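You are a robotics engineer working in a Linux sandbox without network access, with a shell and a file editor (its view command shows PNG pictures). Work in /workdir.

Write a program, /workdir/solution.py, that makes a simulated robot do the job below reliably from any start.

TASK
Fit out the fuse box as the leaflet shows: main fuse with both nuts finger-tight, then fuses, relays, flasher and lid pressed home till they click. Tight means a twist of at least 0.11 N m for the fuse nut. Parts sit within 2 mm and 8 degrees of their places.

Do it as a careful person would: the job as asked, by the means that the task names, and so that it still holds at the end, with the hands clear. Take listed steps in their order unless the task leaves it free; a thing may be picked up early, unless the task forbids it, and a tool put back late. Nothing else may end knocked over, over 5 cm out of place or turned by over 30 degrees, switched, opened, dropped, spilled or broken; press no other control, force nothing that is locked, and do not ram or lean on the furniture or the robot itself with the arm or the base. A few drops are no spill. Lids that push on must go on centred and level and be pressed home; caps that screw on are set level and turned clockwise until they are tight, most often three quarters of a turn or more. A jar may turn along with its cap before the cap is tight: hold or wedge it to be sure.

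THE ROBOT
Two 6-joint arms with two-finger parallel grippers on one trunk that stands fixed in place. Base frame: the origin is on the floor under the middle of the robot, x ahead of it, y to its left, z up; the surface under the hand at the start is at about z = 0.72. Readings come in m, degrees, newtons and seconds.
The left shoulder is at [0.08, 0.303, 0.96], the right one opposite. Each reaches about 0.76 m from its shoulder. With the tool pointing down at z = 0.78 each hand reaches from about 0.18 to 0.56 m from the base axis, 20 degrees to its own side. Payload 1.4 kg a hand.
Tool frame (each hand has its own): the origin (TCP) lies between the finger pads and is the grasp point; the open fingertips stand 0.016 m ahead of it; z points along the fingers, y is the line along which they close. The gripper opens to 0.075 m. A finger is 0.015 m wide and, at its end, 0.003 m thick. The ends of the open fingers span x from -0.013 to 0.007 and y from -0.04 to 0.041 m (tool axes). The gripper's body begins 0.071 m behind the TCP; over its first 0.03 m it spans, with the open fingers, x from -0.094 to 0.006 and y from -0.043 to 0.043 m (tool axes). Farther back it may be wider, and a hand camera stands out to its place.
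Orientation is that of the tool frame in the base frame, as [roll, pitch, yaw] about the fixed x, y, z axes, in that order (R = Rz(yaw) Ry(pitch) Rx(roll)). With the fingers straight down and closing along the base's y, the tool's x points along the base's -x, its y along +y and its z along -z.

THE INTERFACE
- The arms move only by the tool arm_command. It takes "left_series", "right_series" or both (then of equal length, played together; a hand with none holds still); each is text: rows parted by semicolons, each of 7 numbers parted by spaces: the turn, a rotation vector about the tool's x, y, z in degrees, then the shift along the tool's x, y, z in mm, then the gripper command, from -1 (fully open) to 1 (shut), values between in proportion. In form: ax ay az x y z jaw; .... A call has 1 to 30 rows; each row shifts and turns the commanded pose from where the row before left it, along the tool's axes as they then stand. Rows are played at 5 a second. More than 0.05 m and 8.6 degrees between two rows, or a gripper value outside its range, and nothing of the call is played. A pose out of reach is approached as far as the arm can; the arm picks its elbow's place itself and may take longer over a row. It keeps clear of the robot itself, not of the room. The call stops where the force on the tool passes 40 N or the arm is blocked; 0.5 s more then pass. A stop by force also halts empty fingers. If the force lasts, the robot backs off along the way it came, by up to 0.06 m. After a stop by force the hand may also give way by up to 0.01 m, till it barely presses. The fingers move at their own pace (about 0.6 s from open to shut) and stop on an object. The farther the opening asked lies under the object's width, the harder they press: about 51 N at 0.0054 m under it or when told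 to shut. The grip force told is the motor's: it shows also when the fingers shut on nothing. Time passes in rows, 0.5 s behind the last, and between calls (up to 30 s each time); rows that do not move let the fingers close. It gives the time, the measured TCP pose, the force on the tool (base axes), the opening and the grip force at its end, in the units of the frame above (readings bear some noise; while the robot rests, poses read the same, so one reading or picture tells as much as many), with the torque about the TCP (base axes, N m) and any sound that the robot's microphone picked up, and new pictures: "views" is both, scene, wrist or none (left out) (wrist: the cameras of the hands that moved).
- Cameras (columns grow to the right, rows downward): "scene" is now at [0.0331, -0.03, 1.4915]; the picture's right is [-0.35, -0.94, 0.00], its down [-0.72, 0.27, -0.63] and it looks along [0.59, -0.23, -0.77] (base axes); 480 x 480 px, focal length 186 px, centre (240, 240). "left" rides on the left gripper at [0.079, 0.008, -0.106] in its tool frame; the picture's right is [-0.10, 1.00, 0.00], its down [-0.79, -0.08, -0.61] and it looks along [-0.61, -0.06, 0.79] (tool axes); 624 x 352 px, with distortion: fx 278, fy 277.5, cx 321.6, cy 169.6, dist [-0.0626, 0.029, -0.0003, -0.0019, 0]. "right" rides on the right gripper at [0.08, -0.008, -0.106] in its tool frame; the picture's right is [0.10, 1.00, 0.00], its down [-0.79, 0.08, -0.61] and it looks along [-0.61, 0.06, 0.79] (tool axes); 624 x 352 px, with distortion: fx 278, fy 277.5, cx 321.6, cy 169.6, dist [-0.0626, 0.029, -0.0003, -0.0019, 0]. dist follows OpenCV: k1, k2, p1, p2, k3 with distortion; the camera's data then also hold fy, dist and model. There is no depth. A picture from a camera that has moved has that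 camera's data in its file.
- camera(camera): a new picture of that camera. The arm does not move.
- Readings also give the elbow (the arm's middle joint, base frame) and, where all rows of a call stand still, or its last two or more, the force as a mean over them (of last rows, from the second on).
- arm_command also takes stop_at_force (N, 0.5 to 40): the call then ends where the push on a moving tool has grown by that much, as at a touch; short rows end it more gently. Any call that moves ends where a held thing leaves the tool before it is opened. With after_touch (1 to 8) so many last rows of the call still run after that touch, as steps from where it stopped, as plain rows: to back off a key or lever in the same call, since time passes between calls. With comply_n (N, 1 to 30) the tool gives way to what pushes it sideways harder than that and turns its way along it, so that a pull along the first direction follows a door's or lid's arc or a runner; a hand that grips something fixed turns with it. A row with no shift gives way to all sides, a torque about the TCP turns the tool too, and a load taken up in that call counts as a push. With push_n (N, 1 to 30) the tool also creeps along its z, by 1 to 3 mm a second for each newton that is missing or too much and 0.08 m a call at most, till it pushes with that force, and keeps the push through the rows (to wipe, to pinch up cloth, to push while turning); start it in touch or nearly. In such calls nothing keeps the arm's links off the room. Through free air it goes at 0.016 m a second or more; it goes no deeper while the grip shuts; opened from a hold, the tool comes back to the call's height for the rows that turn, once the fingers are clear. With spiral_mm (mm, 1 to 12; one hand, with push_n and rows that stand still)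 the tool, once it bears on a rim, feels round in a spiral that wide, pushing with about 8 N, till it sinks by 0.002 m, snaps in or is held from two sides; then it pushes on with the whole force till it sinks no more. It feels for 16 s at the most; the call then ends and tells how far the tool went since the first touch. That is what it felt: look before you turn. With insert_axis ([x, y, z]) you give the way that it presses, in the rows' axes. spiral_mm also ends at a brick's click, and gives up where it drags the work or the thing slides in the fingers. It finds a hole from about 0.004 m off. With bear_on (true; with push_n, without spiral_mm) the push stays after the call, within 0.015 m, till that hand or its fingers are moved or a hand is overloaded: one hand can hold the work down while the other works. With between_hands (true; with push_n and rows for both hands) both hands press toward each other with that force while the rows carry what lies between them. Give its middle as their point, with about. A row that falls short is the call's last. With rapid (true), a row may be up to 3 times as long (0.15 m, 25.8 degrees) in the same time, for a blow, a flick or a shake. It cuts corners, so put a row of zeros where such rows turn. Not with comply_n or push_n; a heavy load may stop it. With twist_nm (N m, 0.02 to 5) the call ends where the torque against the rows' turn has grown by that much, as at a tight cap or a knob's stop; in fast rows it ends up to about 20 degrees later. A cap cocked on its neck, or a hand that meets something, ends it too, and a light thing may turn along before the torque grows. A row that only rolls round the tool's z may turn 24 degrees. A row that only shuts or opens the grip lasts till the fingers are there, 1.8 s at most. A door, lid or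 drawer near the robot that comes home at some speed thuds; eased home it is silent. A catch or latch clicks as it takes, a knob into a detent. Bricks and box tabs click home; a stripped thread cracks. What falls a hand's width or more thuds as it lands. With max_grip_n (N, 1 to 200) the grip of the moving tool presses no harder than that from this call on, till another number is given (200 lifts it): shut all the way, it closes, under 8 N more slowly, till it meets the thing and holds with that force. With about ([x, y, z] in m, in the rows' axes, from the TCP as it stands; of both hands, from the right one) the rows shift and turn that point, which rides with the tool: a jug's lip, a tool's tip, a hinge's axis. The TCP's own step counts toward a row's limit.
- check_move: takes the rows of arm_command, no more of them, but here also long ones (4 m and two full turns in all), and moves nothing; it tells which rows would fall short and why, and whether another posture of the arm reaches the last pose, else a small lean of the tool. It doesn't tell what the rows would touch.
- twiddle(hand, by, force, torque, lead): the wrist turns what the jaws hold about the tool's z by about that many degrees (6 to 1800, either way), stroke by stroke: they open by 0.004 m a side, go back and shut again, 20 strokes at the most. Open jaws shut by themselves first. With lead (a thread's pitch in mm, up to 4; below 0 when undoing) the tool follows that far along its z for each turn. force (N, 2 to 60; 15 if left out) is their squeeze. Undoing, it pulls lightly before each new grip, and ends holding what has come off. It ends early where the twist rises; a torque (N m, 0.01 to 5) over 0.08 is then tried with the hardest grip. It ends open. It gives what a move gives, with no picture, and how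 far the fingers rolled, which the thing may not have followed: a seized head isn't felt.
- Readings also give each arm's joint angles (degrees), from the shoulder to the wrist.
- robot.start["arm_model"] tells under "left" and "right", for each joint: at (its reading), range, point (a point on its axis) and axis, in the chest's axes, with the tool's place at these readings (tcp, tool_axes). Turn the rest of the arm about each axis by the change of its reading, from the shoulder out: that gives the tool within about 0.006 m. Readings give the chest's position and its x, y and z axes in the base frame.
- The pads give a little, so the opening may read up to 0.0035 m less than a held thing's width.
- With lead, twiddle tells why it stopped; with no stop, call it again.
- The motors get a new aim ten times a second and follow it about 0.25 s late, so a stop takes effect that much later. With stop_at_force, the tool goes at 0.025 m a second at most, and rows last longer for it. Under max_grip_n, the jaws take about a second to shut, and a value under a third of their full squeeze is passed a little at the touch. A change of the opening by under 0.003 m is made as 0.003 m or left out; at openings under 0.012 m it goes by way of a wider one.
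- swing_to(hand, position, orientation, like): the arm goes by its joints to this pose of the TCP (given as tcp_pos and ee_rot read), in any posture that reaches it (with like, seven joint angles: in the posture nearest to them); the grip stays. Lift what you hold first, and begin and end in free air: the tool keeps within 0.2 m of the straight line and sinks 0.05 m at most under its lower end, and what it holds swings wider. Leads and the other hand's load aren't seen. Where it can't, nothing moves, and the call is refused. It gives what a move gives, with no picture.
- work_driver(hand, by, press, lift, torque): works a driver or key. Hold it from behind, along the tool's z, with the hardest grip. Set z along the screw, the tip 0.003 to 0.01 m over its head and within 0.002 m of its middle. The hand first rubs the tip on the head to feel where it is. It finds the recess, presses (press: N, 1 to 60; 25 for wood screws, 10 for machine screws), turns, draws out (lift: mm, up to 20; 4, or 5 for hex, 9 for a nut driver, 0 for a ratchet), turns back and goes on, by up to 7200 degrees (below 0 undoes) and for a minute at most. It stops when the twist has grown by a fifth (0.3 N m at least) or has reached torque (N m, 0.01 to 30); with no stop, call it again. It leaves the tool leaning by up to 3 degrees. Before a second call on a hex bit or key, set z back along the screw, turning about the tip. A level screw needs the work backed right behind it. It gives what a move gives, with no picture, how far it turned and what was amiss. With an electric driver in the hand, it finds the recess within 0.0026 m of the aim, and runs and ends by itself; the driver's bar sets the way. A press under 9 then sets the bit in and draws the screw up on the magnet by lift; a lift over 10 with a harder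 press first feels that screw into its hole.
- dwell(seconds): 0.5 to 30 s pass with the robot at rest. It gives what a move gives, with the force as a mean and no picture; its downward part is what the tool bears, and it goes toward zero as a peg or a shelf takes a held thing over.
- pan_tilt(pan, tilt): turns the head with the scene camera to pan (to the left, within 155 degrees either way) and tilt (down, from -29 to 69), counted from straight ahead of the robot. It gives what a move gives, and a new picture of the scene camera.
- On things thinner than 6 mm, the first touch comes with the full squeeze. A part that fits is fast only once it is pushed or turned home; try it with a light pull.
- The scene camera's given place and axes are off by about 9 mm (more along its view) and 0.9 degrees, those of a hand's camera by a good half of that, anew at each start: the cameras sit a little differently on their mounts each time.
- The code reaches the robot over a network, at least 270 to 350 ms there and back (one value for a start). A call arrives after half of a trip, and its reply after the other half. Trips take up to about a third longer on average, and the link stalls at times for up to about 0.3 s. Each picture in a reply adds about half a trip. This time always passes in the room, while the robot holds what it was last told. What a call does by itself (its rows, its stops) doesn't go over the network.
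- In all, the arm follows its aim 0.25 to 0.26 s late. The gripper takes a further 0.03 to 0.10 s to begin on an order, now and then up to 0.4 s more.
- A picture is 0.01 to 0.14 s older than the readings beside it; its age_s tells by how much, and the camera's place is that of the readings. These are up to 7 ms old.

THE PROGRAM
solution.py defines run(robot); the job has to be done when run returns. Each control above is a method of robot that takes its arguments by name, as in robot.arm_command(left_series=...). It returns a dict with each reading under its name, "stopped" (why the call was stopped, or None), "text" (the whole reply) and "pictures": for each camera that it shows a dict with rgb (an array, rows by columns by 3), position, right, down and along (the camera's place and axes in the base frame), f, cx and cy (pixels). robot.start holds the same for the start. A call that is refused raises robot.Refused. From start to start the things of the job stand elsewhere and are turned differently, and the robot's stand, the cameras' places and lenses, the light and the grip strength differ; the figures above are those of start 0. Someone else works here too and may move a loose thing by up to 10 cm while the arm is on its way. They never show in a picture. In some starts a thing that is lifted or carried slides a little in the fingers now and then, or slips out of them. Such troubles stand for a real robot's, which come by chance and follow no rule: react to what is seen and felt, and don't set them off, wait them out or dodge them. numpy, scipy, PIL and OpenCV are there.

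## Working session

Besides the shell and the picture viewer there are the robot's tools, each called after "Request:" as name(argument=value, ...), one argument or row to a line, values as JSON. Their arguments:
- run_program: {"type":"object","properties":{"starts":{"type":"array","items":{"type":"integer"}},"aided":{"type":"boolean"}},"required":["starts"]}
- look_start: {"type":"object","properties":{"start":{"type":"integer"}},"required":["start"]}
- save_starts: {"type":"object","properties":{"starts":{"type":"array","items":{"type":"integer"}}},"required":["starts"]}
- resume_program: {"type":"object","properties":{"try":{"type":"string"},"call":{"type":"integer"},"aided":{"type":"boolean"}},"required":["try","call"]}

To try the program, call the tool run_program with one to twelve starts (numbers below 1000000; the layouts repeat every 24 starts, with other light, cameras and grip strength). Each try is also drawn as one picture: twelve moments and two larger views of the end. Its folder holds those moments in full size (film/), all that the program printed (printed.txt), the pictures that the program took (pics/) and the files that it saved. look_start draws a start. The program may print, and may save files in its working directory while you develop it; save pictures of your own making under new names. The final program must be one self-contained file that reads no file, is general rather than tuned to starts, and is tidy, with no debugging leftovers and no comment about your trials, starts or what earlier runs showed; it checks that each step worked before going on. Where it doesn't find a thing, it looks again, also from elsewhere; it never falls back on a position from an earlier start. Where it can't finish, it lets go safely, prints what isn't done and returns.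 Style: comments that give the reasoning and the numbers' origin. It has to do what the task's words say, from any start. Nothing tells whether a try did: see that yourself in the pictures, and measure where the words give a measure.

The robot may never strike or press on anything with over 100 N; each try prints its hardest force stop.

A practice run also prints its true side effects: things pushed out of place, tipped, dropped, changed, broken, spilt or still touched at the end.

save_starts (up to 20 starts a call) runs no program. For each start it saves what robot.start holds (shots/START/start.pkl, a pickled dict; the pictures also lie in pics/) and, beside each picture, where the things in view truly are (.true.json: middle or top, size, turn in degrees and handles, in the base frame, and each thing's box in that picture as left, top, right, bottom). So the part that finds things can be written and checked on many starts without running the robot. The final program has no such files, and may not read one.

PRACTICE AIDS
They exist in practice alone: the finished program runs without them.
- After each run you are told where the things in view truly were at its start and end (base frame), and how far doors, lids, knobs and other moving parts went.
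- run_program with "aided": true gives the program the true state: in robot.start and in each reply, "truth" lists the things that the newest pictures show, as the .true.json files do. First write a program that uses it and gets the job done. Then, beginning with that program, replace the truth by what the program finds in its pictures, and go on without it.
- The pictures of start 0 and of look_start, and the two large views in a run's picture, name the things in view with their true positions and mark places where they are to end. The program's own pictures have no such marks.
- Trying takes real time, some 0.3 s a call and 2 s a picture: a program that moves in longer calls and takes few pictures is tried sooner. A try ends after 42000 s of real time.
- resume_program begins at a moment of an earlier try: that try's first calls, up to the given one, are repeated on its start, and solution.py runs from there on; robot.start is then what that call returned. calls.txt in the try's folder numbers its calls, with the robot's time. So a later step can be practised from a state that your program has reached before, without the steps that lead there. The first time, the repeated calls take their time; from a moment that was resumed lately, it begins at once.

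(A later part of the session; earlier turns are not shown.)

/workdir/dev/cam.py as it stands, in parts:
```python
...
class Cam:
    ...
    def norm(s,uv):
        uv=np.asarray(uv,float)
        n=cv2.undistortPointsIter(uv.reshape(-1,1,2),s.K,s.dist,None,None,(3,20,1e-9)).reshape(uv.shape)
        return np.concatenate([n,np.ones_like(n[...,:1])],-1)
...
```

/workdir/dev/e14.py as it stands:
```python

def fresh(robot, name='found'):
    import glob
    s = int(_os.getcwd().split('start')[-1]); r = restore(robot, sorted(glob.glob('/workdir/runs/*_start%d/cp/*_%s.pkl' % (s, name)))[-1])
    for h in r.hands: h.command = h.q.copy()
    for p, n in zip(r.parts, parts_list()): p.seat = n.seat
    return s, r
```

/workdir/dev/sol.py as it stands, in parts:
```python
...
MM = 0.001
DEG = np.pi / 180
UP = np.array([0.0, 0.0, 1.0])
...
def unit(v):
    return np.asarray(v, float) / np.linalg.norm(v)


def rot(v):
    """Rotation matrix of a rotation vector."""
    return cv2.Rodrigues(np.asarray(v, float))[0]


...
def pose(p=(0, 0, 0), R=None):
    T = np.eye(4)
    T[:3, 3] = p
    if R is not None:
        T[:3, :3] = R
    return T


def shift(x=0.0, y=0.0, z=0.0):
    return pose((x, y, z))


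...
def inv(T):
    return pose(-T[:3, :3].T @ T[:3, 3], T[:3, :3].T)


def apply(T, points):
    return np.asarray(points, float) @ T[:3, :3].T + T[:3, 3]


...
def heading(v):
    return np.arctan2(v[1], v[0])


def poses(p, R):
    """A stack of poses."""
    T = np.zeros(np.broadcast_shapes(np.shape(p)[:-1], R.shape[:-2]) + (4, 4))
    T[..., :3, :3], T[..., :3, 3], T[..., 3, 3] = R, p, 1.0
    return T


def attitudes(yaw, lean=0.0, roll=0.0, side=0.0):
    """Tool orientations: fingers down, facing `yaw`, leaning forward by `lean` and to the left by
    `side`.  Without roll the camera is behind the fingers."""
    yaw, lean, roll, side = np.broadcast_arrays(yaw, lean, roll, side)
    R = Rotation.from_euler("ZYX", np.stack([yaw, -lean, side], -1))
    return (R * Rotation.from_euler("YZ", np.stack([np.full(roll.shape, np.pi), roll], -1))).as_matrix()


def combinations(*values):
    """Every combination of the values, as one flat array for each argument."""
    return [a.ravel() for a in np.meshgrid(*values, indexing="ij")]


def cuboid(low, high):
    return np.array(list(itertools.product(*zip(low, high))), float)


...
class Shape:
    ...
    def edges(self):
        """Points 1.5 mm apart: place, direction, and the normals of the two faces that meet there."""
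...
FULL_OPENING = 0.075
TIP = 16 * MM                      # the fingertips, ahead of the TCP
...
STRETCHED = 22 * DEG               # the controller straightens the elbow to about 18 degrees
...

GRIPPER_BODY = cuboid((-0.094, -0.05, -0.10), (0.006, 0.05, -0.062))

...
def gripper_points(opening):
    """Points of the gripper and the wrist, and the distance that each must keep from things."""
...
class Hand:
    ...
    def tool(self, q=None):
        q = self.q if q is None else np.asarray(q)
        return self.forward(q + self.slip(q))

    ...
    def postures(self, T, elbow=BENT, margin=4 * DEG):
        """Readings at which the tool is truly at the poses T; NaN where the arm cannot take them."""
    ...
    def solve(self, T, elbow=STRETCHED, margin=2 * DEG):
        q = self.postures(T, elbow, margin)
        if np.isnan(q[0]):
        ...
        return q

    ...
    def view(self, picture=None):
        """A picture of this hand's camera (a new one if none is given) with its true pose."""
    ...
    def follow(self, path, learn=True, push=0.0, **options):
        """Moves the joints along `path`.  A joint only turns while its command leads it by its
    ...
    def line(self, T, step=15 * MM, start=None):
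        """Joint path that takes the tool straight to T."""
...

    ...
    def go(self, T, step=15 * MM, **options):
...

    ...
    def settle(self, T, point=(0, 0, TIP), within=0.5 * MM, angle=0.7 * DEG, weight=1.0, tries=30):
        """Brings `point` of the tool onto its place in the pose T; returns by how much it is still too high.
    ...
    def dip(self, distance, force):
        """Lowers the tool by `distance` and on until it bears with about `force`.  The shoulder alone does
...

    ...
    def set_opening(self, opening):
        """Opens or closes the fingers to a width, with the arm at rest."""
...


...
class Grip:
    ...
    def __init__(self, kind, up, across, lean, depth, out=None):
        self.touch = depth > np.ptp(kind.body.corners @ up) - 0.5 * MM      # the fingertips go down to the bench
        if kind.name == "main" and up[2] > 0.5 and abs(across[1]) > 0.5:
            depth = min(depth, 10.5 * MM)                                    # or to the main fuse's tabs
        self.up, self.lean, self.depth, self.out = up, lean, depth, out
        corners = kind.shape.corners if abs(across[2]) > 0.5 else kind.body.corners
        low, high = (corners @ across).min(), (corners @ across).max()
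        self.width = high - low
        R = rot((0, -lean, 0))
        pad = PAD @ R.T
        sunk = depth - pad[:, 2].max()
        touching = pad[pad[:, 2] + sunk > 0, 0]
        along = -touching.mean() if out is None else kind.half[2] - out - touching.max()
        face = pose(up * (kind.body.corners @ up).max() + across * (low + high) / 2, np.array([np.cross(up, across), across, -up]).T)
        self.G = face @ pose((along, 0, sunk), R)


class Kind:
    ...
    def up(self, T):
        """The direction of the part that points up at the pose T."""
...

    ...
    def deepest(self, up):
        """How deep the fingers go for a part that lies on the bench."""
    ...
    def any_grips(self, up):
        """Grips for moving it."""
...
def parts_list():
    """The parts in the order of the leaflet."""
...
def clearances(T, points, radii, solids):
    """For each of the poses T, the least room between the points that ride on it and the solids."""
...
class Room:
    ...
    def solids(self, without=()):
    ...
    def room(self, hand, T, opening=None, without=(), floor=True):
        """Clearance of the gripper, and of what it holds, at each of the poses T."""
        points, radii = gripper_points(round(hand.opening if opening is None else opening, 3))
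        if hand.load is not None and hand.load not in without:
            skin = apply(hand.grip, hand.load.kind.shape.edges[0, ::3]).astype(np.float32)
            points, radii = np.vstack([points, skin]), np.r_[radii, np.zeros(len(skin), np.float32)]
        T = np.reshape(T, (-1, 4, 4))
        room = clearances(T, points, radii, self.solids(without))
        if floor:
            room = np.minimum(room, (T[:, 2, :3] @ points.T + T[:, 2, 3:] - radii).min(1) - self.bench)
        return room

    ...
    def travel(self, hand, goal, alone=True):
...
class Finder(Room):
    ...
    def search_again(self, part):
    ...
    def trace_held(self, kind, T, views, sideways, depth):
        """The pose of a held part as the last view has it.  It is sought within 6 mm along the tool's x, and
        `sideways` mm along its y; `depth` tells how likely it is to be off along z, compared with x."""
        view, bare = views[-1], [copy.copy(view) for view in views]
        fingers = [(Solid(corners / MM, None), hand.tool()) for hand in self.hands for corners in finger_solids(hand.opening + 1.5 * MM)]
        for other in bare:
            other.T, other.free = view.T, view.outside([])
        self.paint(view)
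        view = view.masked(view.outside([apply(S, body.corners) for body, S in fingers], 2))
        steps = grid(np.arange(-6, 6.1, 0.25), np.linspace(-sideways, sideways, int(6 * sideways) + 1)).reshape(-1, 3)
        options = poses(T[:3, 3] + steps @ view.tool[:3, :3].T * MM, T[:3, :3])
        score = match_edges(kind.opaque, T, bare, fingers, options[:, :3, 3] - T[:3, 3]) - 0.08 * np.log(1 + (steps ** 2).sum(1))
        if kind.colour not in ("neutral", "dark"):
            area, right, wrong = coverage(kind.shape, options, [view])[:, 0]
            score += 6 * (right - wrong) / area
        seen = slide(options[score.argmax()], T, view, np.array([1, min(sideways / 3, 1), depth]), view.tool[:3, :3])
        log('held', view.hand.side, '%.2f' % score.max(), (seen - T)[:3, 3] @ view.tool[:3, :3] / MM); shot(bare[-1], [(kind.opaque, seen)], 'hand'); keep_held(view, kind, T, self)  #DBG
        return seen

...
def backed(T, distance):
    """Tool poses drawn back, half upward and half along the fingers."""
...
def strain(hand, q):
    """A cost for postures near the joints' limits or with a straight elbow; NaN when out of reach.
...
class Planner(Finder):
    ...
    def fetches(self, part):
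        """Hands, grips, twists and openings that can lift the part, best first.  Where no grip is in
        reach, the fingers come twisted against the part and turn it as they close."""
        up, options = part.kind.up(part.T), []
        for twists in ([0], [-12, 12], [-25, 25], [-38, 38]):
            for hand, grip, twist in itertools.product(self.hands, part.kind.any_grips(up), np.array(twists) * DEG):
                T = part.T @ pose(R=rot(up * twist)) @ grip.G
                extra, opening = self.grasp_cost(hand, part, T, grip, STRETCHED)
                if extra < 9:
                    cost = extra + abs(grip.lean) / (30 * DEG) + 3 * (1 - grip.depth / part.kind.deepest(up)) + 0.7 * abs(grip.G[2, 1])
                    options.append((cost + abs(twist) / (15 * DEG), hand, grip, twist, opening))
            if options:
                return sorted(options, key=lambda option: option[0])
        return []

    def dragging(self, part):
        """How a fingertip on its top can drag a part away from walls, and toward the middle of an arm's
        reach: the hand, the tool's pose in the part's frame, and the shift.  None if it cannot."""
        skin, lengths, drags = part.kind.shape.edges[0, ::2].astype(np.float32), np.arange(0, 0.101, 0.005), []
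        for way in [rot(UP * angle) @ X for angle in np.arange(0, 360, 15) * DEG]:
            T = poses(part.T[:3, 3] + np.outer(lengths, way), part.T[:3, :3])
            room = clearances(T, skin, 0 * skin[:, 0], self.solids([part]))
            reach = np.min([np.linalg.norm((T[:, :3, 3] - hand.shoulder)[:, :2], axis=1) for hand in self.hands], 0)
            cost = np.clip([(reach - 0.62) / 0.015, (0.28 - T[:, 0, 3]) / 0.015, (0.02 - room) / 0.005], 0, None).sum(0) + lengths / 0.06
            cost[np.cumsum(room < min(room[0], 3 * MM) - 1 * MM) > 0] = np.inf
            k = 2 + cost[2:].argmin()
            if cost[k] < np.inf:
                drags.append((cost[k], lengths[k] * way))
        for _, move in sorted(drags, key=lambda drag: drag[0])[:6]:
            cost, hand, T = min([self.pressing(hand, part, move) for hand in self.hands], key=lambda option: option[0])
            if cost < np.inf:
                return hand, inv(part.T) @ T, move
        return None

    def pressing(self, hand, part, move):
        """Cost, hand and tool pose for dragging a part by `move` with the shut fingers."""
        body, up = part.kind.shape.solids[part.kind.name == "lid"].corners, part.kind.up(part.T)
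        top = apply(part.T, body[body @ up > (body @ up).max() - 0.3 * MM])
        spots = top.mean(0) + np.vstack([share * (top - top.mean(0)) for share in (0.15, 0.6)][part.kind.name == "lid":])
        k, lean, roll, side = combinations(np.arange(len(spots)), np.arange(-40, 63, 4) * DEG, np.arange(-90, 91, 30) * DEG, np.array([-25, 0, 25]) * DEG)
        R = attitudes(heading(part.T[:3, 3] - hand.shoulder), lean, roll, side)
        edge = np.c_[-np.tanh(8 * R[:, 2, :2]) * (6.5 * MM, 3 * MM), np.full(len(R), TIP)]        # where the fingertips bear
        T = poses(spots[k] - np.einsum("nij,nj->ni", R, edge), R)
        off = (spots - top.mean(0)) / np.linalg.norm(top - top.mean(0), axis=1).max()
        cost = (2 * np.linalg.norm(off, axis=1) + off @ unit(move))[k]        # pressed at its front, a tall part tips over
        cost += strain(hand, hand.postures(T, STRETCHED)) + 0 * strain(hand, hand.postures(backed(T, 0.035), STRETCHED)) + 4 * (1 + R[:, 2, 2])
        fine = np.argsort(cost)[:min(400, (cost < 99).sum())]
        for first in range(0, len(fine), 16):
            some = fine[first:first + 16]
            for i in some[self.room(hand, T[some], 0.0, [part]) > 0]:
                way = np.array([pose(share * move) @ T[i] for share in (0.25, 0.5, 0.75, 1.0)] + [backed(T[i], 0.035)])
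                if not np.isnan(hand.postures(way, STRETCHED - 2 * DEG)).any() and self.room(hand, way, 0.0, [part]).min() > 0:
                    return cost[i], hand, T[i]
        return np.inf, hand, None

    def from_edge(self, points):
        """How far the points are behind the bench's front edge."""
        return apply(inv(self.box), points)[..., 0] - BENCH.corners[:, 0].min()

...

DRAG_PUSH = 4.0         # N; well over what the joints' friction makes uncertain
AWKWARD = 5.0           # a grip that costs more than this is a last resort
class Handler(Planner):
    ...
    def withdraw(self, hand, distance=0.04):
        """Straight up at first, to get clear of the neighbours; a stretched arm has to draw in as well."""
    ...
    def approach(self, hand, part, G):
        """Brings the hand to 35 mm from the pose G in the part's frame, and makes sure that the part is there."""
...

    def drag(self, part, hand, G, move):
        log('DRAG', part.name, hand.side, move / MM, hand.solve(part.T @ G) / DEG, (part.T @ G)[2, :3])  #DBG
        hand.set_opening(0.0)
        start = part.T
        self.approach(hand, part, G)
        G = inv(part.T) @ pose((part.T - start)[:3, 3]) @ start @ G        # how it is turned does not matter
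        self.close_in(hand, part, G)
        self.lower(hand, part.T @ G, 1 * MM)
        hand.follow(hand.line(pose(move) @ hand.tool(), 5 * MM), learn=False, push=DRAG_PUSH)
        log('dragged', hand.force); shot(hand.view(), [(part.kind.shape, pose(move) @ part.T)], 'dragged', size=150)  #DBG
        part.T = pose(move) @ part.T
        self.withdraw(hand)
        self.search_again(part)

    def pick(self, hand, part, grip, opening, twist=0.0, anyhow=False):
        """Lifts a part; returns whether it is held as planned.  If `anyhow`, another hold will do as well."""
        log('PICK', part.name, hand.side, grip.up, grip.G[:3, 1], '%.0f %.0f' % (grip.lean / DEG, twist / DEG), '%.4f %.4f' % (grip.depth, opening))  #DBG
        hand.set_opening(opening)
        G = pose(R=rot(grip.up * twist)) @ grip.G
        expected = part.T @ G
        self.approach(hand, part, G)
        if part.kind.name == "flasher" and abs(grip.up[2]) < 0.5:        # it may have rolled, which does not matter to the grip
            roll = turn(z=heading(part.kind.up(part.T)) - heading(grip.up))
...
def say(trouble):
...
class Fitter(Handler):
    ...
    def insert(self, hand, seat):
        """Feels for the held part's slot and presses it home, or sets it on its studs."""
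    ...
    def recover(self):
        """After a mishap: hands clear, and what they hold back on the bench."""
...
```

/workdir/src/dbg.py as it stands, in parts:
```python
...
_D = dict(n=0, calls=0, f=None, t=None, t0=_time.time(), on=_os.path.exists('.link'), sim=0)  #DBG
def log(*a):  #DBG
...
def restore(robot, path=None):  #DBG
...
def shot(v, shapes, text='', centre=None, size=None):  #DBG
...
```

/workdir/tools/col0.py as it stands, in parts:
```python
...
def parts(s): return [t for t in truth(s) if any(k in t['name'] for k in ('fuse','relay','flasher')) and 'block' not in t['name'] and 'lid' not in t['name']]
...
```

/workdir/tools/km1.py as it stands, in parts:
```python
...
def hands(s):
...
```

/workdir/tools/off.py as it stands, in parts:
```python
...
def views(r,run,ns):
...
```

```bash
cd /workdir
tools/ed <<'E'
cut('s7', '    def dragging(self, part):', '    def from_edge(self', '''    def dragging(self, part):
        """How the fingertips can drag a part away from walls, and toward the middle of an arm's reach:
        the hand, the tool's pose and the shift.  None if they cannot."""
        skin, lengths, drags = part.kind.shape.edges[0, ::2].astype(np.float32), np.arange(0, 0.101, 0.005), []
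        for way in [rot(UP * angle) @ X for angle in np.arange(0, 360, 15) * DEG]:
            T = poses(part.T[:3, 3] + np.outer(lengths, way), part.T[:3, :3])
            room = clearances(T, skin, 0 * skin[:, 0], self.solids([part]))
            reach = np.min([np.linalg.norm((T[:, :3, 3] - hand.shoulder)[:, :2], axis=1) for hand in self.hands], 0)
            cost = np.clip([(reach - 0.61) / 0.015, (0.28 - T[:, 0, 3]) / 0.015, (0.02 - room) / 0.005], 0, None).sum(0) + lengths / 0.06
            cost[np.cumsum(room < min(room[0], 3 * MM) - 1 * MM) > 0] = np.inf
            k = 2 + cost[2:].argmin()
            drags.append((cost[k], lengths[k] * way))
        best = np.inf, None
        for (cost, move), hand in itertools.product(sorted(drags, key=lambda drag: drag[0])[:12], self.hands):
            if cost < best[0]:
                extra, T = self.raking(hand, part, move)
                if cost + extra < best[0]:
                    best = cost + extra, (hand, T, move)
        return best[1]

    def raking(self, hand, part, move):
        """Cost and pose of the shut fingers as they reach down behind a part, to drag it by `move`."""
        way, across, skin = unit(move), np.cross(UP, unit(move)), apply(part.T, part.kind.opaque.edges[0])
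        depth = min(np.ptp(skin[:, 2]) - 1 * MM, 5.5 * MM)
        height = skin[:, 2].max() - depth
        lean, roll, side = combinations(np.arange(-39, 76, 3) * DEG, np.arange(-90, 91, 15) * DEG, np.array([-25, 0, 25]) * DEG)
        R = attitudes(heading(part.T[:3, 3] - hand.shoulder), lean, roll, side)
        points, radii = gripper_points(0.0)
        tips = points[radii == 0] @ R.transpose(0, 2, 1)
        lowest = tips[..., 2].min(1)
        ahead = np.where(tips[..., 2] < lowest[:, None] + depth, tips @ way, -1)
        bearing = np.where(ahead > ahead.max(1, keepdims=True) - 3 * MM, tips @ across, np.nan)
        left, right = np.nanmax(bearing, 1), np.nanmin(bearing, 1)
        behind = (skin[skin[:, 2] > height] @ way).min() - 2.5 * MM - ahead.max(1)
        T = poses(np.c_[behind, part.T[:3, 3] @ across - (left + right) / 2, height - lowest] @ [way, across, UP], R)
        cost = 0.5 * strain(hand, hand.postures(T, STRETCHED)) + 0 * strain(hand, hand.postures(backed(T, 0.035), STRETCHED))
        cost += np.clip(2 - (left - right) / (6 * MM), 0, None) + 1 + R[:, 2, 2]        # from a narrow edge it slips aside
        fine = np.argsort(cost)[:min(400, (cost < 99).sum())]
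        for first in range(0, len(fine), 16):
            some = fine[first:first + 16]
            for i in some[self.room(hand, T[some], 0.0, [part]) > 0]:
                path = np.array([pose(share * move) @ T[i] for share in (0.25, 0.5, 0.75, 1.0)] + [backed(T[i], 0.035)])
                if not np.isnan(hand.postures(path, STRETCHED - 2 * DEG)).any() and self.room(hand, path, 0.0, [part]).min() > 0:
                    return cost[i], T[i]
        return np.inf, None

''')
cut('s8', '    def drag(self, part', '    def pick(self', '''    def drag(self, part, hand, T, move):
        log('DRAG', part.name, hand.side, move / MM, hand.solve(T) / DEG, T[2, :3], part.T[:3, 3] / MM)  #DBG
        hand.set_opening(0.0)
        start = part.T
        self.approach(hand, part, inv(start) @ T)
        T = pose((part.T - start)[:3, 3]) @ T        # how it is turned does not matter
        hand.go(backed(T, 12 * MM))
        hand.settle(backed(T, 10 * MM), within=1.5 * MM)
        hand.settle(T, within=1.2 * MM)
        hand.follow(hand.line(pose(move) @ hand.tool(), 4 * MM), learn=False, push=DRAG_PUSH)
        log('dragged', hand.force); shot(hand.view(), [(part.kind.shape, pose(move) @ part.T)], 'dragged', size=150)  #DBG
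        part.T = pose(move) @ part.T
        self.withdraw(hand)
        self.search_again(part)
        log('MOVED', None if part.T is None else (part.T - start)[:3, 3] / MM)  #DBG

''')
sub('s8', "DRAG_PUSH = 4.0         # N; well over what the joints' friction makes uncertain", "DRAG_PUSH = 2.0         # N; keeps the fingers from riding over a part that they drag")
sub('s6', '''        view, bare = views[-1], [copy.copy(view) for view in views]
''', '''        view, bare = copy.copy(views[-1]), [copy.copy(view) for view in views]
''')
E
cat > tools/far.py <<'E'
import sys; sys.path.insert(0,'/workdir/tools')
from off import *
def states():
    seen=set()
    for f in sorted(glob.glob('/workdir/runs/*/cp/*_found.pkl'))[::-1]:
        s=int(f.split('start')[1].split('/')[0])
        if s%24 in seen: continue
        try: r=sol.restore(None,f)
        except Exception as e: continue
        seen.add(s%24)
        for p,n in zip(r.parts,parts_list()): p.seat=n.seat
        yield s,r
if __name__=='__main__':
  for s,r in states():
    for p in r.parts:
        if p.T is None: continue
        f=r.fetches(p)
        if f and f[0][0]<AWKWARD: continue
        t=time.time(); d=r.dragging(p)
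        reach=lambda x:min(np.linalg.norm((x-h.shoulder)[:2]) for h in r.hands)
        print(s,p.name[:9],'%.0f'%(reach(p.T[:3,3])/MM),'f %.1f'%f[0][0] if f else '-','NONE' if d is None else '%s len %.0f ->%.0f e%.0f lean %.0f'%(d[0].side[0],np.linalg.norm(d[2])/MM,reach(p.T[:3,3]+d[2])/MM,d[0].solve(d[1])[2]/DEG,np.arccos(-d[1][2,2])/DEG),'%.0fs'%(time.time()-t))
E
python3 tools/far.py
```

```text
43 left nut 686 f 8.4 l len 85 ->607 e44 lean 57 3s
43 20 A fuse 432 f 6.2 r len 10 ->442 e116 lean 15 8s
42 right nut 519 - l len 40 ->479 e60 lean 32 5s
42 40 A cart 692 - l len 65 ->627 e41 lean 53 0s
42 20 A fuse 698 - l len 90 ->611 e34 lean 53 0s
42 10 A fuse 717 - l len 10 ->723 e50 lean 57 5s
38 30 A cart 613 f 6.4 r len 10 ->603 e61 lean 33 1s
38 15 A fuse 631 f 5.1 r len 25 ->609 e62 lean 39 0s
36 40 A cart 696 - r len 70 ->643 e28 lean 54 4s
36 fan relay 699 - r len 95 ->618 e33 lean 60 0s
36 pump rela 719 - l len 10 ->721 e38 lean 58 2s
34 15 A fuse 497 - r len 60 ->547 e77 lean 15 6s
25 30 A fuse 636 f 5.7 r len 25 ->611 e58 lean 42 1s
25 15 A fuse 689 f 11.4 r len 90 ->609 e41 lean 54 0s
24 40 A cart 685 f 9.0 r len 75 ->610 e38 lean 53 1s
24 horn rela 690 - r len 80 ->610 e43 lean 57 1s
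24 30 A fuse 680 - r len 10 ->687 e45 lean 45 5s
24 5 A fuse  649 f 11.5 r len 10 ->639 e38 lean 36 4s
24 20 A fuse 652 f 9.5 r len 45 ->607 e57 lean 45 1s
23 40 A cart 665 - r len 55 ->610 e60 lean 48 1s
16 40 A cart 153 - r len 80 ->229 e139 lean 38 2s
11 10 A fuse 443 f 6.3 r len 30 ->442 e72 lean 27 3s
11 30 A fuse 670 f 6.4 l len 75 ->608 e57 lean 51 5s
11 15 A fuse 660 - r len 10 ->652 e47 lean 48 7s
11 20 A fuse 711 - NONE 3s
4 lid 631 - NONE 3s
15 30 A cart 163 f 5.5 r len 70 ->230 e134 lean 34 2s
13 20 A fuse 147 - r len 80 ->226 e137 lean 33 1s
13 lid 276 - r len 15 ->268 e85 lean 36 9s
```

```bash
cd /workdir; cat > dev/e19.py <<'E'

def geometry(r):
    h = r.hands[0]; h.set_opening(0.0)
    spots = [np.array([0.06 + 0.56 * np.cos(a), 0.303 + 0.56 * np.sin(a), r.bench]) for a in np.arange(-30, 31, 3) * DEG]
    pts, radii = gripper_points(0.0)
    def at(spot, roll, lean):
        R = attitudes(heading(spot - h.shoulder), lean * DEG, roll * DEG); return pose(spot - R @ (0, 0, TIP), R)
    combos = [(90, 60), (90, 70), (90, 80), (60, 80), (60, 68), (30, 60), (30, 72), (0, 50), (0, 62), (-90, 70), (-60, 70)]
    spot = max(spots, key=lambda s: r.room(h, np.array([at(s, *c) for c in combos]), floor=False).min())
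    log('spot', spot, r.room(h, np.array([at(spot, *c) for c in combos]), floor=False))
    for roll, lean in [(0, 20)] + combos:
        T = at(spot, roll, lean); model = r.bench - (apply(T, pts)[:, 2] - radii).min()
        try:
            r.travel(h, h.solve(shift(z=model + 0.02) @ T)); h.settle(shift(z=model + 0.003) @ T, within=1.5 * MM)
            zs = [apply(h.tool(), (0, 0, TIP))[2]]
            for k in range(14):
                h.dip(4 * MM, 0.5); zs.append(apply(h.tool(), (0, 0, TIP))[2])
                if k and zs[-3] - zs[-1] < 1.5 * MM: break
            log('GEO', roll, lean, 'lean %.1f model %.1f' % (np.arccos(-h.tool()[2, 2]) / DEG, model / MM), (np.array(zs) - r.bench) / MM, h.force)
            r.withdraw(h)
        except Trouble as t: log('GEO', roll, lean, t)
def run(robot):
    s, r = fresh(robot); _D['limit'] = 16 * 60
    try:
        if s == 27: return geometry(r)
        for k in {24: [4, 5, 11], 25: [14, 13], 36: [6, 4], 42: [11, 4], 43: [1, 11], 34: [14]}[s]:
            p = r.parts[k]
            for attempt in range(2):
                f = r.fetches(p)
                if f and f[0][0] < AWKWARD: break
                try:
                    d = r.dragging(p)
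                    if d: r.drag(p, *d)
                except Trouble as t: say(t); r.recover(); r.search_again(p)
    except _Stop: pass
E
tools/build dev/e14.py dev/e19.py; sed -n '/^def attitudes/,/^def /p' src/s1_geom.py
```

```text
def attitudes(yaw, lean=0.0, roll=0.0, side=0.0):
    """Tool orientations: fingers down, facing `yaw`, leaning forward by `lean` and to the left by
    `side`.  Without roll the camera is behind the fingers."""
    yaw, lean, roll, side = np.broadcast_arrays(yaw, lean, roll, side)
    R = Rotation.from_euler("ZYX", np.stack([yaw, -lean, side], -1))
    return (R * Rotation.from_euler("YZ", np.stack([np.full(roll.shape, np.pi), roll], -1))).as_matrix()


def combinations(*values):
```

Request:
run_program(
  starts=[27,24,25,36,43],
)

```text
start 27: the program ran to its end; ended at 299 s after 144 calls; force stops 0; side effects: none; picture: runs/045_start27/film.png
truly, at the start (base frame, m): main fuse middle [0.268, 0.255, 0.726], turned -102.0 degrees; ten amp fuse middle [0.617, -0.233, 0.722], turned -136.0 degrees; twenty amp fuse middle [0.619, -0.176, 0.722], turned -163.0 degrees; ten amp fuse middle [0.451, -0.165, 0.726], turned 90.0 degrees; thirty amp fuse middle [0.36, -0.146, 0.722], turned -64.0 degrees; fifteen amp fuse middle [0.297, -0.241, 0.722], turned -12.0 degrees; five amp fuse middle [0.623, -0.122, 0.722], turned -152.0 degrees; twenty amp fuse middle [0.281, -0.309, 0.722], turned -39.0 degrees; horn relay middle [0.353, -0.421, 0.734], turned -37.0 degrees; fan relay middle [0.613, 0.019, 0.734], turned 42.0 degrees; pump relay middle [0.609, -0.049, 0.734], turned 36.0 degrees; flasher unit middle [0.304, -0.076, 0.734], turned -170.0 degrees; cartridge fuse middle [0.5, -0.442, 0.726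], turned 111.0 degrees; cartridge fuse middle [0.651, -0.425, 0.726], turned -102.0 degrees; fuse nut middle [0.347, 0.01, 0.725], turned -167.0 degrees; fuse nut middle [0.257, -0.081, 0.725], turned -115.0 degrees
truly, at the end (base frame, m): main fuse middle [0.268, 0.255, 0.726], turned -102.0 degrees; ten amp fuse middle [0.617, -0.233, 0.722], turned -136.0 degrees; fifteen amp fuse middle [0.625, -0.338, 0.722], turned 114.0 degrees; twenty amp fuse middle [0.619, -0.176, 0.722], turned -163.0 degrees; ten amp fuse middle [0.451, -0.165, 0.726], turned 90.0 degrees; thirty amp fuse middle [0.36, -0.146, 0.722], turned -64.0 degrees; fifteen amp fuse middle [0.297, -0.241, 0.722], turned -12.0 degrees; five amp fuse middle [0.623, -0.122, 0.722], turned -152.0 degrees; twenty amp fuse middle [0.281, -0.309, 0.722], turned -39.0 degrees; horn relay middle [0.353, -0.421, 0.734], turned -37.0 degrees; fan relay middle [0.613, 0.019, 0.734], turned 42.0 degrees; pump relay middle [0.609, -0.049, 0.734], turned 36.0 degrees; flasher unit middle [0.304, -0.076, 0.734], turned -170.0 degrees; cartridge fuse middle [0.5, -0.442, 0.726], turned 111.0 degrees; cartridge fuse middle [0.651, -0.425, 0.726], turned -102.0 degrees; fuse nut middle [0.347, 0.01, 0.725], turned -167.0 degrees

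start 24: the program ran to its end; ended at 119 s after 57 calls; force stops 0; side effects: none; picture: runs/045_start24/film.png
truly, at the start (base frame, m): main fuse middle [0.423, 0.042, 0.726], turned 75.0 degrees; ten amp fuse middle [0.687, -0.377, 0.722], turned -41.0 degrees; fifteen amp fuse middle [0.418, -0.273, 0.722], turned -97.0 degrees; twenty amp fuse middle [0.669, -0.528, 0.722], turned -92.0 degrees; ten amp fuse middle [0.311, -0.423, 0.722], turned 39.0 degrees; thirty amp fuse middle [0.712, -0.108, 0.722], turned -74.0 degrees; fifteen amp fuse middle [0.568, -0.592, 0.722], turned 131.0 degrees; five amp fuse middle [0.674, -0.088, 0.722], turned 121.0 degrees; twenty amp fuse middle [0.314, -0.214, 0.722], turned -153.0 degrees; horn relay middle [0.728, -0.453, 0.734], turned 116.0 degrees; fan relay middle [0.699, -0.28, 0.734], turned -164.0 degrees; pump relay middle [0.415, -0.172, 0.734], turned -63.0 degrees; flasher unit middle [0.475, -0.566, 0.734], turned -99.0 degrees; cartridge fuse middle [0.368, -0.269, 0.726], turned 63.0 degrees; cartridge fuse middle [0.677, -0.597, 0.726], turned 82.0 degrees; fuse nut middle [0.445, -0.114, 0.725], turned -123.0 degrees
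truly, at the end (base frame, m): main fuse middle [0.423, 0.042, 0.726], turned 75.0 degrees; ten amp fuse middle [0.687, -0.377, 0.722], turned -41.0 degrees; fifteen amp fuse middle [0.418, -0.273, 0.722], turned -97.0 degrees; ten amp fuse middle [0.311, -0.423, 0.722], turned 39.0 degrees; thirty amp fuse middle [0.712, -0.108, 0.722], turned -74.0 degrees; fifteen amp fuse middle [0.568, -0.592, 0.722], turned 131.0 degrees; five amp fuse middle [0.674, -0.088, 0.722], turned 121.0 degrees; twenty amp fuse middle [0.314, -0.214, 0.722], turned -153.0 degrees; horn relay middle [0.653, -0.431, 0.734], turned 116.0 degrees; fan relay middle [0.699, -0.28, 0.734], turned -164.0 degrees; pump relay middle [0.415, -0.172, 0.734], turned -63.0 degrees; flasher unit middle [0.475, -0.566, 0.734], turned -99.0 degrees; cartridge fuse middle [0.368, -0.269, 0.726], turned 63.0 degrees; cartridge fuse middle [0.616, -0.561, 0.726], turned 74.0 degrees; fuse nut middle [0.445, -0.114, 0.725], turned -123.0 degrees; fuse nut middle [0.503, -0.306, 0.725], turned -139.0 degrees

start 25: the program ran to its end; ended at 104 s after 55 calls; force stops 0; side effects: none; picture: runs/045_start25/film.png
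truly, at the start (base frame, m): main fuse middle [0.47, 0.251, 0.726], turned -153.0 degrees; ten amp fuse middle [0.619, -0.101, 0.722], turned 93.0 degrees; fifteen amp fuse middle [0.381, -0.269, 0.722], turned 156.0 degrees; ten amp fuse middle [0.333, 0.048, 0.722], turned -12.0 degrees; thirty amp fuse middle [0.694, -0.231, 0.722], turned 144.0 degrees; fifteen amp fuse middle [0.747, -0.249, 0.722], turned -111.0 degrees; five amp fuse middle [0.58, -0.317, 0.722], turned -49.0 degrees; twenty amp fuse middle [0.364, 0.1, 0.722], turned 54.0 degrees; horn relay middle [0.62, -0.177, 0.734], turned -87.0 degrees; fan relay middle [0.266, -0.015, 0.734], turned -11.0 degrees; pump relay middle [0.594, 0.151, 0.734], turned 130.0 degrees; flasher unit middle [0.373, -0.047, 0.734], turned -52.0 degrees; cartridge fuse middle [0.375, -0.155, 0.726], turned 41.0 degrees; cartridge fuse middle [0.472, -0.346, 0.726], turned 12.0 degrees; fuse nut middle [0.592, 0.038, 0.725], turned -134.0 degrees; fuse nut middle [0.367, 0.197, 0.725], turned 120.0 degrees
truly, at the end (base frame, m): main fuse middle [0.47, 0.251, 0.726], turned -153.0 degrees; ten amp fuse middle [0.619, -0.101, 0.722], turned 93.0 degrees; ten amp fuse middle [0.333, 0.048, 0.722], turned -12.0 degrees; thirty amp fuse middle [0.675, -0.231, 0.722], turned -36.0 degrees; fifteen amp fuse middle [0.676, -0.287, 0.722], turned 69.0 degrees; five amp fuse middle [0.58, -0.317, 0.722], turned -49.0 degrees; twenty amp fuse middle [0.364, 0.1, 0.722], turned 54.0 degrees; horn relay middle [0.62, -0.177, 0.734], turned -87.0 degrees; fan relay middle [0.266, -0.015, 0.734], turned -11.0 degrees; pump relay middle [0.594, 0.151, 0.734], turned 130.0 degrees; flasher unit middle [0.373, -0.047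, 0.734], turned -52.0 degrees; cartridge fuse middle [0.375, -0.155, 0.726], turned 41.0 degrees; cartridge fuse middle [0.472, -0.346, 0.726], turned 12.0 degrees; fuse nut middle [0.367, 0.197, 0.725], turned 120.0 degrees; fuse box lid middle [0.527, 0.454, 0.749], turned 1.0 degrees; fuse block middle [0.504, -0.165, 0.728], turned -87.0 degrees

start 36: the program ran to its end; ended at 187 s after 86 calls; force stops 0; side effects: none; picture: runs/045_start36/film.png
truly, at the start (base frame, m): main fuse middle [0.539, 0.206, 0.726], turned 22.0 degrees; ten amp fuse middle [0.317, -0.158, 0.722], turned 65.0 degrees; fifteen amp fuse middle [0.675, -0.315, 0.722], turned -158.0 degrees; twenty amp fuse middle [0.48, 0.077, 0.722], turned 140.0 degrees; ten amp fuse middle [0.479, 0.032, 0.722], turned 174.0 degrees; thirty amp fuse middle [0.404, 0.074, 0.722], turned -160.0 degrees; fifteen amp fuse middle [0.69, -0.41, 0.722], turned -9.0 degrees; five amp fuse middle [0.344, -0.219, 0.722], turned 79.0 degrees; twenty amp fuse middle [0.392, -0.404, 0.722], turned 65.0 degrees; horn relay middle [0.42, -0.037, 0.734], turned 60.0 degrees; fan relay middle [0.763, -0.31, 0.734], turned -35.0 degrees; pump relay middle [0.736, 0.055, 0.734], turned 80.0 degrees; flasher unit middle [0.34, -0.289, 0.734], turned -89.0 degrees; cartridge fuse middle [0.398, -0.288, 0.726], turned 83.0 degrees; cartridge fuse middle [0.752, -0.226, 0.726], turned -178.0 degrees; fuse nut middle [0.459, -0.073, 0.725], turned -160.0 degrees
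truly, at the end (base frame, m): main fuse middle [0.539, 0.206, 0.726], turned 22.0 degrees; ten amp fuse middle [0.317, -0.158, 0.722], turned 65.0 degrees; fifteen amp fuse middle [0.675, -0.315, 0.722], turned -158.0 degrees; twenty amp fuse middle [0.48, 0.077, 0.722], turned 140.0 degrees; ten amp fuse middle [0.479, 0.032, 0.722], turned 174.0 degrees; thirty amp fuse middle [0.404, 0.074, 0.722], turned -160.0 degrees; fifteen amp fuse middle [0.69, -0.41, 0.722], turned -9.0 degrees; five amp fuse middle [0.344, -0.219, 0.722], turned 79.0 degrees; horn relay middle [0.42, -0.037, 0.734], turned 60.0 degrees; fan relay middle [0.681, -0.268, 0.734], turned -36.0 degrees; pump relay middle [0.736, 0.055, 0.734], turned 80.0 degrees; flasher unit middle [0.34, -0.289, 0.734], turned -89.0 degrees; cartridge fuse middle [0.398, -0.288, 0.726], turned 83.0 degrees; cartridge fuse middle [0.752, -0.226, 0.726], turned -178.0 degrees; fuse nut middle [0.459, -0.073, 0.725], turned -160.0 degrees; fuse box lid middle [0.716, 0.219, 0.749], turned 144.0 degrees

start 43: the program ran to its end; ended at 181 s after 78 calls; force stops 0; side effects: none; picture: runs/045_start43/film.png
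truly, at the start (base frame, m): main fuse middle [0.439, 0.184, 0.726], turned -123.0 degrees; ten amp fuse middle [0.355, -0.168, 0.722], turned 13.0 degrees; fifteen amp fuse middle [0.645, -0.278, 0.722], turned -122.0 degrees; twenty amp fuse middle [0.47, -0.179, 0.73], turned -10.0 degrees; ten amp fuse middle [0.375, -0.099, 0.722], turned -147.0 degrees; thirty amp fuse middle [0.408, -0.182, 0.722], turned 172.0 degrees; fifteen amp fuse middle [0.427, -0.134, 0.722], turned -130.0 degrees; five amp fuse middle [0.3, -0.295, 0.722], turned 164.0 degrees; twenty amp fuse middle [0.643, -0.188, 0.722], turned 89.0 degrees; horn relay middle [0.652, -0.402, 0.734], turned 152.0 degrees; fan relay middle [0.4, -0.015, 0.734], turned 173.0 degrees; pump relay middle [0.374, -0.383, 0.734], turned 45.0 degrees; flasher unit middle [0.272, -0.126, 0.734], turned 119.0 degrees; cartridge fuse middle [0.506, -0.476, 0.726], turned 95.0 degrees; cartridge fuse middle [0.656, -0.137, 0.726], turned 35.0 degrees; fuse nut middle [0.678, -0.001, 0.725], turned -171.0 degrees
truly, at the end (base frame, m): main fuse middle [0.439, 0.184, 0.726], turned -123.0 degrees; ten amp fuse middle [0.355, -0.168, 0.722], turned 13.0 degrees; fifteen amp fuse middle [0.645, -0.278, 0.722], turned -122.0 degrees; twenty amp fuse middle [0.47, -0.179, 0.73], turned -10.0 degrees; thirty amp fuse middle [0.374, -0.237, 0.722], turned -11.0 degrees; fifteen amp fuse middle [0.427, -0.134, 0.722], turned -130.0 degrees; five amp fuse middle [0.3, -0.295, 0.722], turned 164.0 degrees; twenty amp fuse middle [0.643, -0.188, 0.722], turned 89.0 degrees; horn relay middle [0.652, -0.402, 0.734], turned 152.0 degrees; fan relay middle [0.4, -0.015, 0.734], turned 173.0 degrees; pump relay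 middle [0.374, -0.383, 0.734], turned 45.0 degrees; flasher unit middle [0.272, -0.126, 0.734], turned 119.0 degrees; cartridge fuse middle [0.656, -0.137, 0.726], turned 35.0 degrees; fuse nut middle [0.619, 0.054, 0.725], turned -171.0 degrees; fuse box lid middle [0.494, 0.34, 0.749], turned 137.0 degrees; fuse block middle [0.492, -0.327, 0.728], turned -100.0 degrees
```

```bash
cd /workdir; tools/story 045 'TROUBLE|DRAG|MOVED|GEO|spot' 150 | sed -E 's/([0-9]\.[0-9])[0-9]/\1/g'
```

```text
== 045_start24
[0 0 0] DRAG 40 A cartridge right [-64.9 37.5 0 ] [-29.2 84.3 38.0 11.5 62.4 -94.1] [-0.2 -0.7 -0.6] [676.8 -596.3 725.8]
[27 7 57] MOVED [-60.0 36.4 0.1 ]
[27 7 57] DRAG horn relay right [-77.2 20.7 0 ] [-16.7 84.4 42.7 -3.5 87.0 86.6 ] [-0 0.8 -0.5] [731.2 -456.6 733.3]
[55 14 119] MOVED [-74.7 21.7 0.2 ]
== 045_start25
[0 0 0] DRAG 15 A#6 right [-77.9 -45 0 ] [0.7 85.3 41.2 0.2 87.9 76.1] [-0.2 0.7 -0.5] [747.0 -254.9 722.5]
[24 6 53] MOVED [-71.1 -37.3 0.0]
[24 6 53] DRAG 30 A#5 right [-25 0 0] [2 74.1 57.7 7.0 87.5 89.7] [-0 0.6 -0.7] [692.1 -231.3 722.5]
[53 12 103] MOVED [-18.4 -0.1 0.0]
== 045_start27
[1 0 2] spot [0.6 0.3 0.7] [-0.0 -0.0 -0.0 -0.0 -0.0 0.0 0 0.0 0.0 -0.0 -0.0]
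[11 0 23] GEO 0 20 lean 19.8 model 2.1 [3.0 1.8 1.7] [0.2 -0.2 1.5]
[21 0 46] GEO 90 60 lean 59.3 model 10.3 [14.5 7.0 1.2 0.5 0.3] [-1.7 -0.1 1.2]
[32 0 68] GEO 90 70 lean 68.6 model 26.3 [28.3 22.2 18.2 16.6 16.5 16.7] [-0.5 0.1 1.3]
[33 0 70] GEO 90 80 out of the left arm's reach
[35 0 74] GEO 60 80 out of the left arm's reach
[47 0 97] GEO 60 68 lean 66.1 model 19.7 [24.2 16.9 9.3 3.9 3.7 3.4] [-2.3 -1.6 2 ]
[59 0 123] GEO 30 60 lean 57.5 model 23.5 [26.6 21.6 16.3 9.8 5.6 4.7 4.7 ] [-0.5 0.1 1.2]
[71 0 149] GEO 30 72 lean 69.1 model 54.7 [56.8 51.4 45.5 43.8 40.2 33.7 33.0 32.7] [-0.1 -0.8 1.6]
[80 0 170] GEO 0 50 lean 49.3 model 6.3 [10.6 7.3 4.5 4.1 4.2] [-0.7 0.6 1.9]
[95 0 201] GEO 0 62 lean 59.1 model 38.9 [41.7 36.9 32.2 27.5 23.1 19.9 16.4 16.2 16.2] [-0.4 0 3.2]
[108 0 234] GEO -90 70 lean 67.6 model 26.3 [30.1 24.2 18.9 14.8 13.3 12.1 10.9 9.8 9.2 9.3] [-0.7 0.1 0.9]
[143 0 296] GEO -60 70 lean 75.5 model 22.8 [59.5 60.3 58.3] [-0.8 2 2.5]
== 045_start36
[0 0 0] DRAG fan relay right [-82.2 47.5 0 ] [1.3 88.9 32.6 0.6 93.9 -72.2] [-0.2 -0.8 -0.5 ] [759.3 -308.4 734.0]
[26 7 59] MOVED [-82.0 43.5 -0.3]
[26 7 59] DRAG 40 A cartridge right [-0 -10 0] [12.4 84.0 44.9 -3.3 96.9 -69.9] [-0.2 -0.8 -0.5] [752.4 -227.9 725.9]
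[55 14 127] MOVED [-0.6 1.1 -0.0]
[55 14 127] DRAG 40 A cartridge right [-0 -10 0] [11.9 83.7 42.9 -1.1 96.5 -55.2] [-0.4 -0.7 -0.5] [751.8 -226.8 725.9 ]
[83 21 187] MOVED [0.1 -0.3 -0.0]
== 045_start43
[0 0 0] DRAG left nut left [-60.1 60.1 0 ] [21.7 84.7 43.6 -2.1 86.2 76.3] [-0.2 -0.8 -0.5] [677.7 -1.1 724.9]
[25 6 56] MOVED [-58.1 55.4 0 ]
[25 6 56] DRAG 20 A#3 right [10 0 0] [11.3 37.0 116.0 10.9 87.9 83.9] [-0 0.2 -0.9] [474.1 -177.0 730.4]
[49 12 120] MOVED [-0.8 -0.2 -0.4]
[49 12 120] DRAG 20 A#3 right [10 0 0] [11.3 36.9 116.2 10.8 87.9 83.9] [-0 0.2 -0.9] [473.3 -177.3 730.0]
[75 18 181] MOVED [-0.1 -0.2 -0.8]
```

```bash
cd /workdir
tools/ed <<'E'
cut('s7', '    def dragging(self, part):', '    def from_edge(self', '''    def prospects(self, part, T):
        """About how hard the part would be to lift at each of the poses T.  Where no grip will do, it is
        still better off nearer to an arm."""
        best = np.full(len(T), 8.0)
        for hand, grip in itertools.product(self.hands, part.kind.any_grips(part.kind.up(part.T))):
            cost = strain(hand, hand.postures(T @ grip.G, STRETCHED)) + grip.cost
            some = np.flatnonzero(cost < best)
            some = some[self.room(hand, backed(T[some] @ grip.G, 1.5 * MM), min(grip.width + 16 * MM, FULL_OPENING), [part]) > 0]
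            best[some] = cost[some]
        reach = np.min([np.linalg.norm((T[:, :3, 3] - hand.shoulder)[:, :2], axis=1) for hand in self.hands], 0)
        return best + np.clip([reach - 0.61, 0.28 - T[:, 0, 3]], 0, None).sum(0) / 0.015

    def dragging(self, part):
        """How the fingertips can drag a part to where it is easier to lift: the hand, the tool's first and
        last pose, and the part's shift.  None if they cannot."""
        angle, length = np.meshgrid(np.arange(0, 360, 15) * DEG, np.arange(0, 0.101, 0.005), indexing="ij")
        moves = np.stack([np.cos(angle), np.sin(angle), 0 * angle], -1) * length[..., None]
        T, skin = poses(part.T[:3, 3] + moves, part.T[:3, :3]), part.kind.shape.edges[0, ::2].astype(np.float32)
        room = np.array([clearances(line, skin, 0 * skin[:, 0], self.solids([part])) for line in T])
        cost = np.clip(0.02 - room, 0, None) / 0.008 + length / 0.06
        cost[np.cumsum(room < min(room[0, 0], 3 * MM) - 1 * MM, 1) > 0] = np.inf
        cost[cost < np.inf] += self.prospects(part, T[cost < np.inf])
        best = cost[0, 0] - 0.3, np.inf, None
        drags = sorted(((line[k], shifts[k]) for line, shifts in zip(cost, moves) for k in [2 + line[2:].argmin()]), key=lambda drag: drag[0])
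        best = np.inf, None
        for (after, move), hand in itertools.product(drags[:14], self.hands):
            for depth, gap, risk in (5.5 * MM, 2.5 * MM, 0), (3 * MM, 0, 3):        # the second way needs less reach
                if after < cost[0, 0] - 0.3 and after + risk < best[0]:
                    extra, path = self.raking(hand, part, move, depth, gap)
                    if after + risk + extra < best[0]:
                        best = after + risk + extra, (hand, path, move)
        return best[1]

    def raking(self, hand, part, move, depth, gap):
        """Cost, and first and last pose, of the shut fingers as they drag a part by `move`.  They come
        down `gap` behind it and `depth` below its top; the part trails them by some 5 mm."""
        way, across, skin = unit(move), np.cross(UP, unit(move)), apply(part.T, part.kind.opaque.edges[0])
        depth = min(np.ptp(skin[:, 2]) - 1 * MM, depth)
        height = skin[:, 2].max() - depth
        lean, roll, side = combinations(np.arange(-40, 79, 2) * DEG, np.arange(-90, 91, 15) * DEG, np.array([-30, -15, 0, 15, 30]) * DEG)
        R = attitudes(heading(part.T[:3, 3] - hand.shoulder), lean, roll, side)
        points, radii = gripper_points(0.0)
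        tips = points[(radii == 0) & (points[:, 2] > 0)] @ R.transpose(0, 2, 1).astype(np.float32)
        lowest = tips[..., 2].min(1)
        ahead = np.where(tips[..., 2] < lowest[:, None] + depth, tips @ way, -1)
        bearing = np.where(ahead > ahead.max(1, keepdims=True) - 3 * MM, tips @ across, np.nan)
        left, right = np.nanmax(bearing, 1), np.nanmin(bearing, 1)
        behind = (skin[skin[:, 2] > height] @ way).min() - gap - ahead.max(1)
        T = poses(np.c_[behind, part.T[:3, 3] @ across - (left + right) / 2, height - lowest] @ [way, across, UP], R)
        cost = 0.5 * strain(hand, hand.postures(T, STRETCHED)) + 0 * strain(hand, hand.postures(backed(T, 0.035), STRETCHED))
        cost += np.clip(2 - (left - right) / (6 * MM), 0, None) + 1 + R[:, 2, 2]        # from a narrow edge it slips aside
        fine = np.argsort(cost)[:min(600, (cost < 99).sum())]
        for first in range(0, len(fine), 16):
            some = fine[first:first + 16]
            for i, radius in itertools.product(some[self.room(hand, T[some], 0.0, [part]) > 0], (np.inf, 0.15)):
                tip, shifts = apply(T[i], (0, 0, TIP)), np.outer((0.25, 0.5, 0.75, 1.0), move + 5 * MM * way)
                path = np.array([pose(tip + d, rot(np.cross(d, UP) / radius)) @ pose(-tip) @ T[i] for d in shifts])        # or it swings from the wrist
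                passed = np.array([*path, backed(T[i], 0.035)])
                if not np.isnan(hand.postures(passed, STRETCHED - 2 * DEG)).any() and self.room(hand, passed, 0.0, [part]).min() > -0.5 * MM:
                    return cost[i], np.array([T[i], path[-1]])
        return np.inf, None

''')
sub('s7', "        best = cost[0, 0] - 0.3, np.inf, None\n", "",
'''                    cost = extra + abs(grip.lean) / (30 * DEG) + 3 * (1 - grip.depth / part.kind.deepest(up)) + 0.7 * abs(grip.G[2, 1])
                    options.append((cost + abs(twist) / (15 * DEG), hand, grip, twist, opening))
''', '''                    options.append((extra + grip.cost + abs(twist) / (15 * DEG), hand, grip, twist, opening))
''')
sub('s3k', '''        self.G = face @ pose((along, 0, sunk), R)
''', '''        self.G = face @ pose((along, 0, sunk), R)
        self.cost = abs(lean) / (30 * DEG) + 3 * (1 - depth / kind.deepest(up)) + 0.7 * abs(across[2])
''')
sub('s8', '''    def drag(self, part, hand, T, move):
        log('DRAG', part.name, hand.side, move / MM, hand.solve(T) / DEG, T[2, :3], part.T[:3, 3] / MM)  #DBG
''', '''    def drag(self, part, hand, path, move):
        log('DRAG', part.name, hand.side, move / MM, hand.solve(path[0]) / DEG, np.arccos(-path[:, 2, 2]) / DEG, part.T[:3, 3] / MM)  #DBG
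''', '''        self.approach(hand, part, inv(start) @ T)
        T = pose((part.T - start)[:3, 3]) @ T  ''', '''        self.approach(hand, part, inv(start) @ path[0])
        T, end = pose((part.T - start)[:3, 3]) @ path  ''', 'hand.line(pose(move) @ hand.tool(), 4 * MM)', 'hand.line(end, 4 * MM)')
sub('s2', 'GRIPPER_BODY = cuboid((-0.094, -0.05, -0.10), (0.006, 0.05, -0.062))', 'GRIPPER_BODY = cuboid((-0.094, -0.047, -0.10), (0.006, 0.047, -0.062))')
sub('s5', '''        if floor:
            room = np.minimum(room, (T[:, 2, :3] @ points.T + T[:, 2, 3:] - radii).min(1) - self.bench)''',
'''        if floor:        # 5 mm of each distance are only for things that could slip between the points
            room = np.minimum(room, (T[:, 2, :3] @ points.T + T[:, 2, 3:] - (radii - 5 * MM).clip(0)).min(1) - self.bench)''')
E
sed -i "s/d\[0\].solve(d\[1\])\[2\]\/DEG,np.arccos(-d\[1\]\[2,2\])\/DEG)/d[0].solve(d[1][0])[2]\/DEG,np.arccos(-d[1][0,2,2])\/DEG)+' %.0f p%.1f'%(np.arccos(-d[1][1,2,2])\/DEG,r.prospects(p,(pose(d[2])@p.T)[None])[0])/" tools/far.py; python3 tools/far.py
```

```text
43 left nut 686 f 8.0 l len 85 ->607 e45 lean 58 58 p1.6 6s
43 20 A fuse 432 f 6.2 l len 40 ->460 e51 lean 42 59 p1.0 27s
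42 right nut 519 - l len 60 ->459 e60 lean 37 37 p0.7 4s
42 40 A cart 692 - l len 70 ->622 e55 lean 55 28 p2.1 2s
42 20 A fuse 698 - l len 100 ->601 e46 lean 54 54 p1.4 1s
42 10 A fuse 717 - l len 45 ->673 e33 lean 59 56 p12.2 12s
38 30 A cart 613 f 6.4 r len 30 ->587 e60 lean 34 34 p1.2 3s
38 15 A fuse 631 f 5.1 r len 45 ->586 e61 lean 36 36 p1.0 3s
36 40 A cart 696 - r len 85 ->612 e45 lean 61 33 p2.2 1s
36 fan relay 699 - r len 100 ->614 e43 lean 69 46 p3.0 1s
36 pump rela 719 - l len 100 ->630 e28 lean 61 61 p3.7 1s
34 15 A fuse 497 - r len 15 ->483 e60 lean 18 18 p0.5 68s
25 30 A fuse 636 f 5.7 r len 45 ->591 e59 lean 42 42 p1.4 3s
25 15 A fuse 689 f 10.8 r len 90 ->609 e50 lean 57 38 p2.1 1s
24 40 A cart 685 f 9.0 r len 75 ->610 e54 lean 57 31 p1.3 1s
24 horn rela 690 - r len 90 ->600 e50 lean 59 59 p2.2 1s
24 30 A fuse 680 - r len 60 ->622 e46 lean 54 30 p8.8 8s
24 5 A fuse  649 f 10.8 r len 85 ->597 e51 lean 46 33 p2.0 3s
24 20 A fuse 652 f 9.5 r len 45 ->607 e60 lean 46 46 p2.0 3s
23 40 A cart 665 - r len 55 ->610 e58 lean 46 27 p2.0 3s
16 40 A cart 153 - r len 80 ->229 e136 lean 37 37 p0.0 17s
11 10 A fuse 443 f 5.4 r len 30 ->442 e73 lean 28 28 p0.5 15s
11 30 A fuse 670 f 5.5 l len 85 ->585 e62 lean 52 21 p1.1 3s
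11 15 A fuse 660 - r len 25 ->637 e36 lean 42 31 p8.4 5s
11 20 A fuse 711 - r len 75 ->656 e29 lean 55 45 p11.0 10s
4 lid 631 - NONE 8s
13 20 A fuse 147 - r len 90 ->230 e137 lean 31 5 p0.0 19s
13 lid 276 - r len 45 ->300 e97 lean 40 40 p2.6 41s
```

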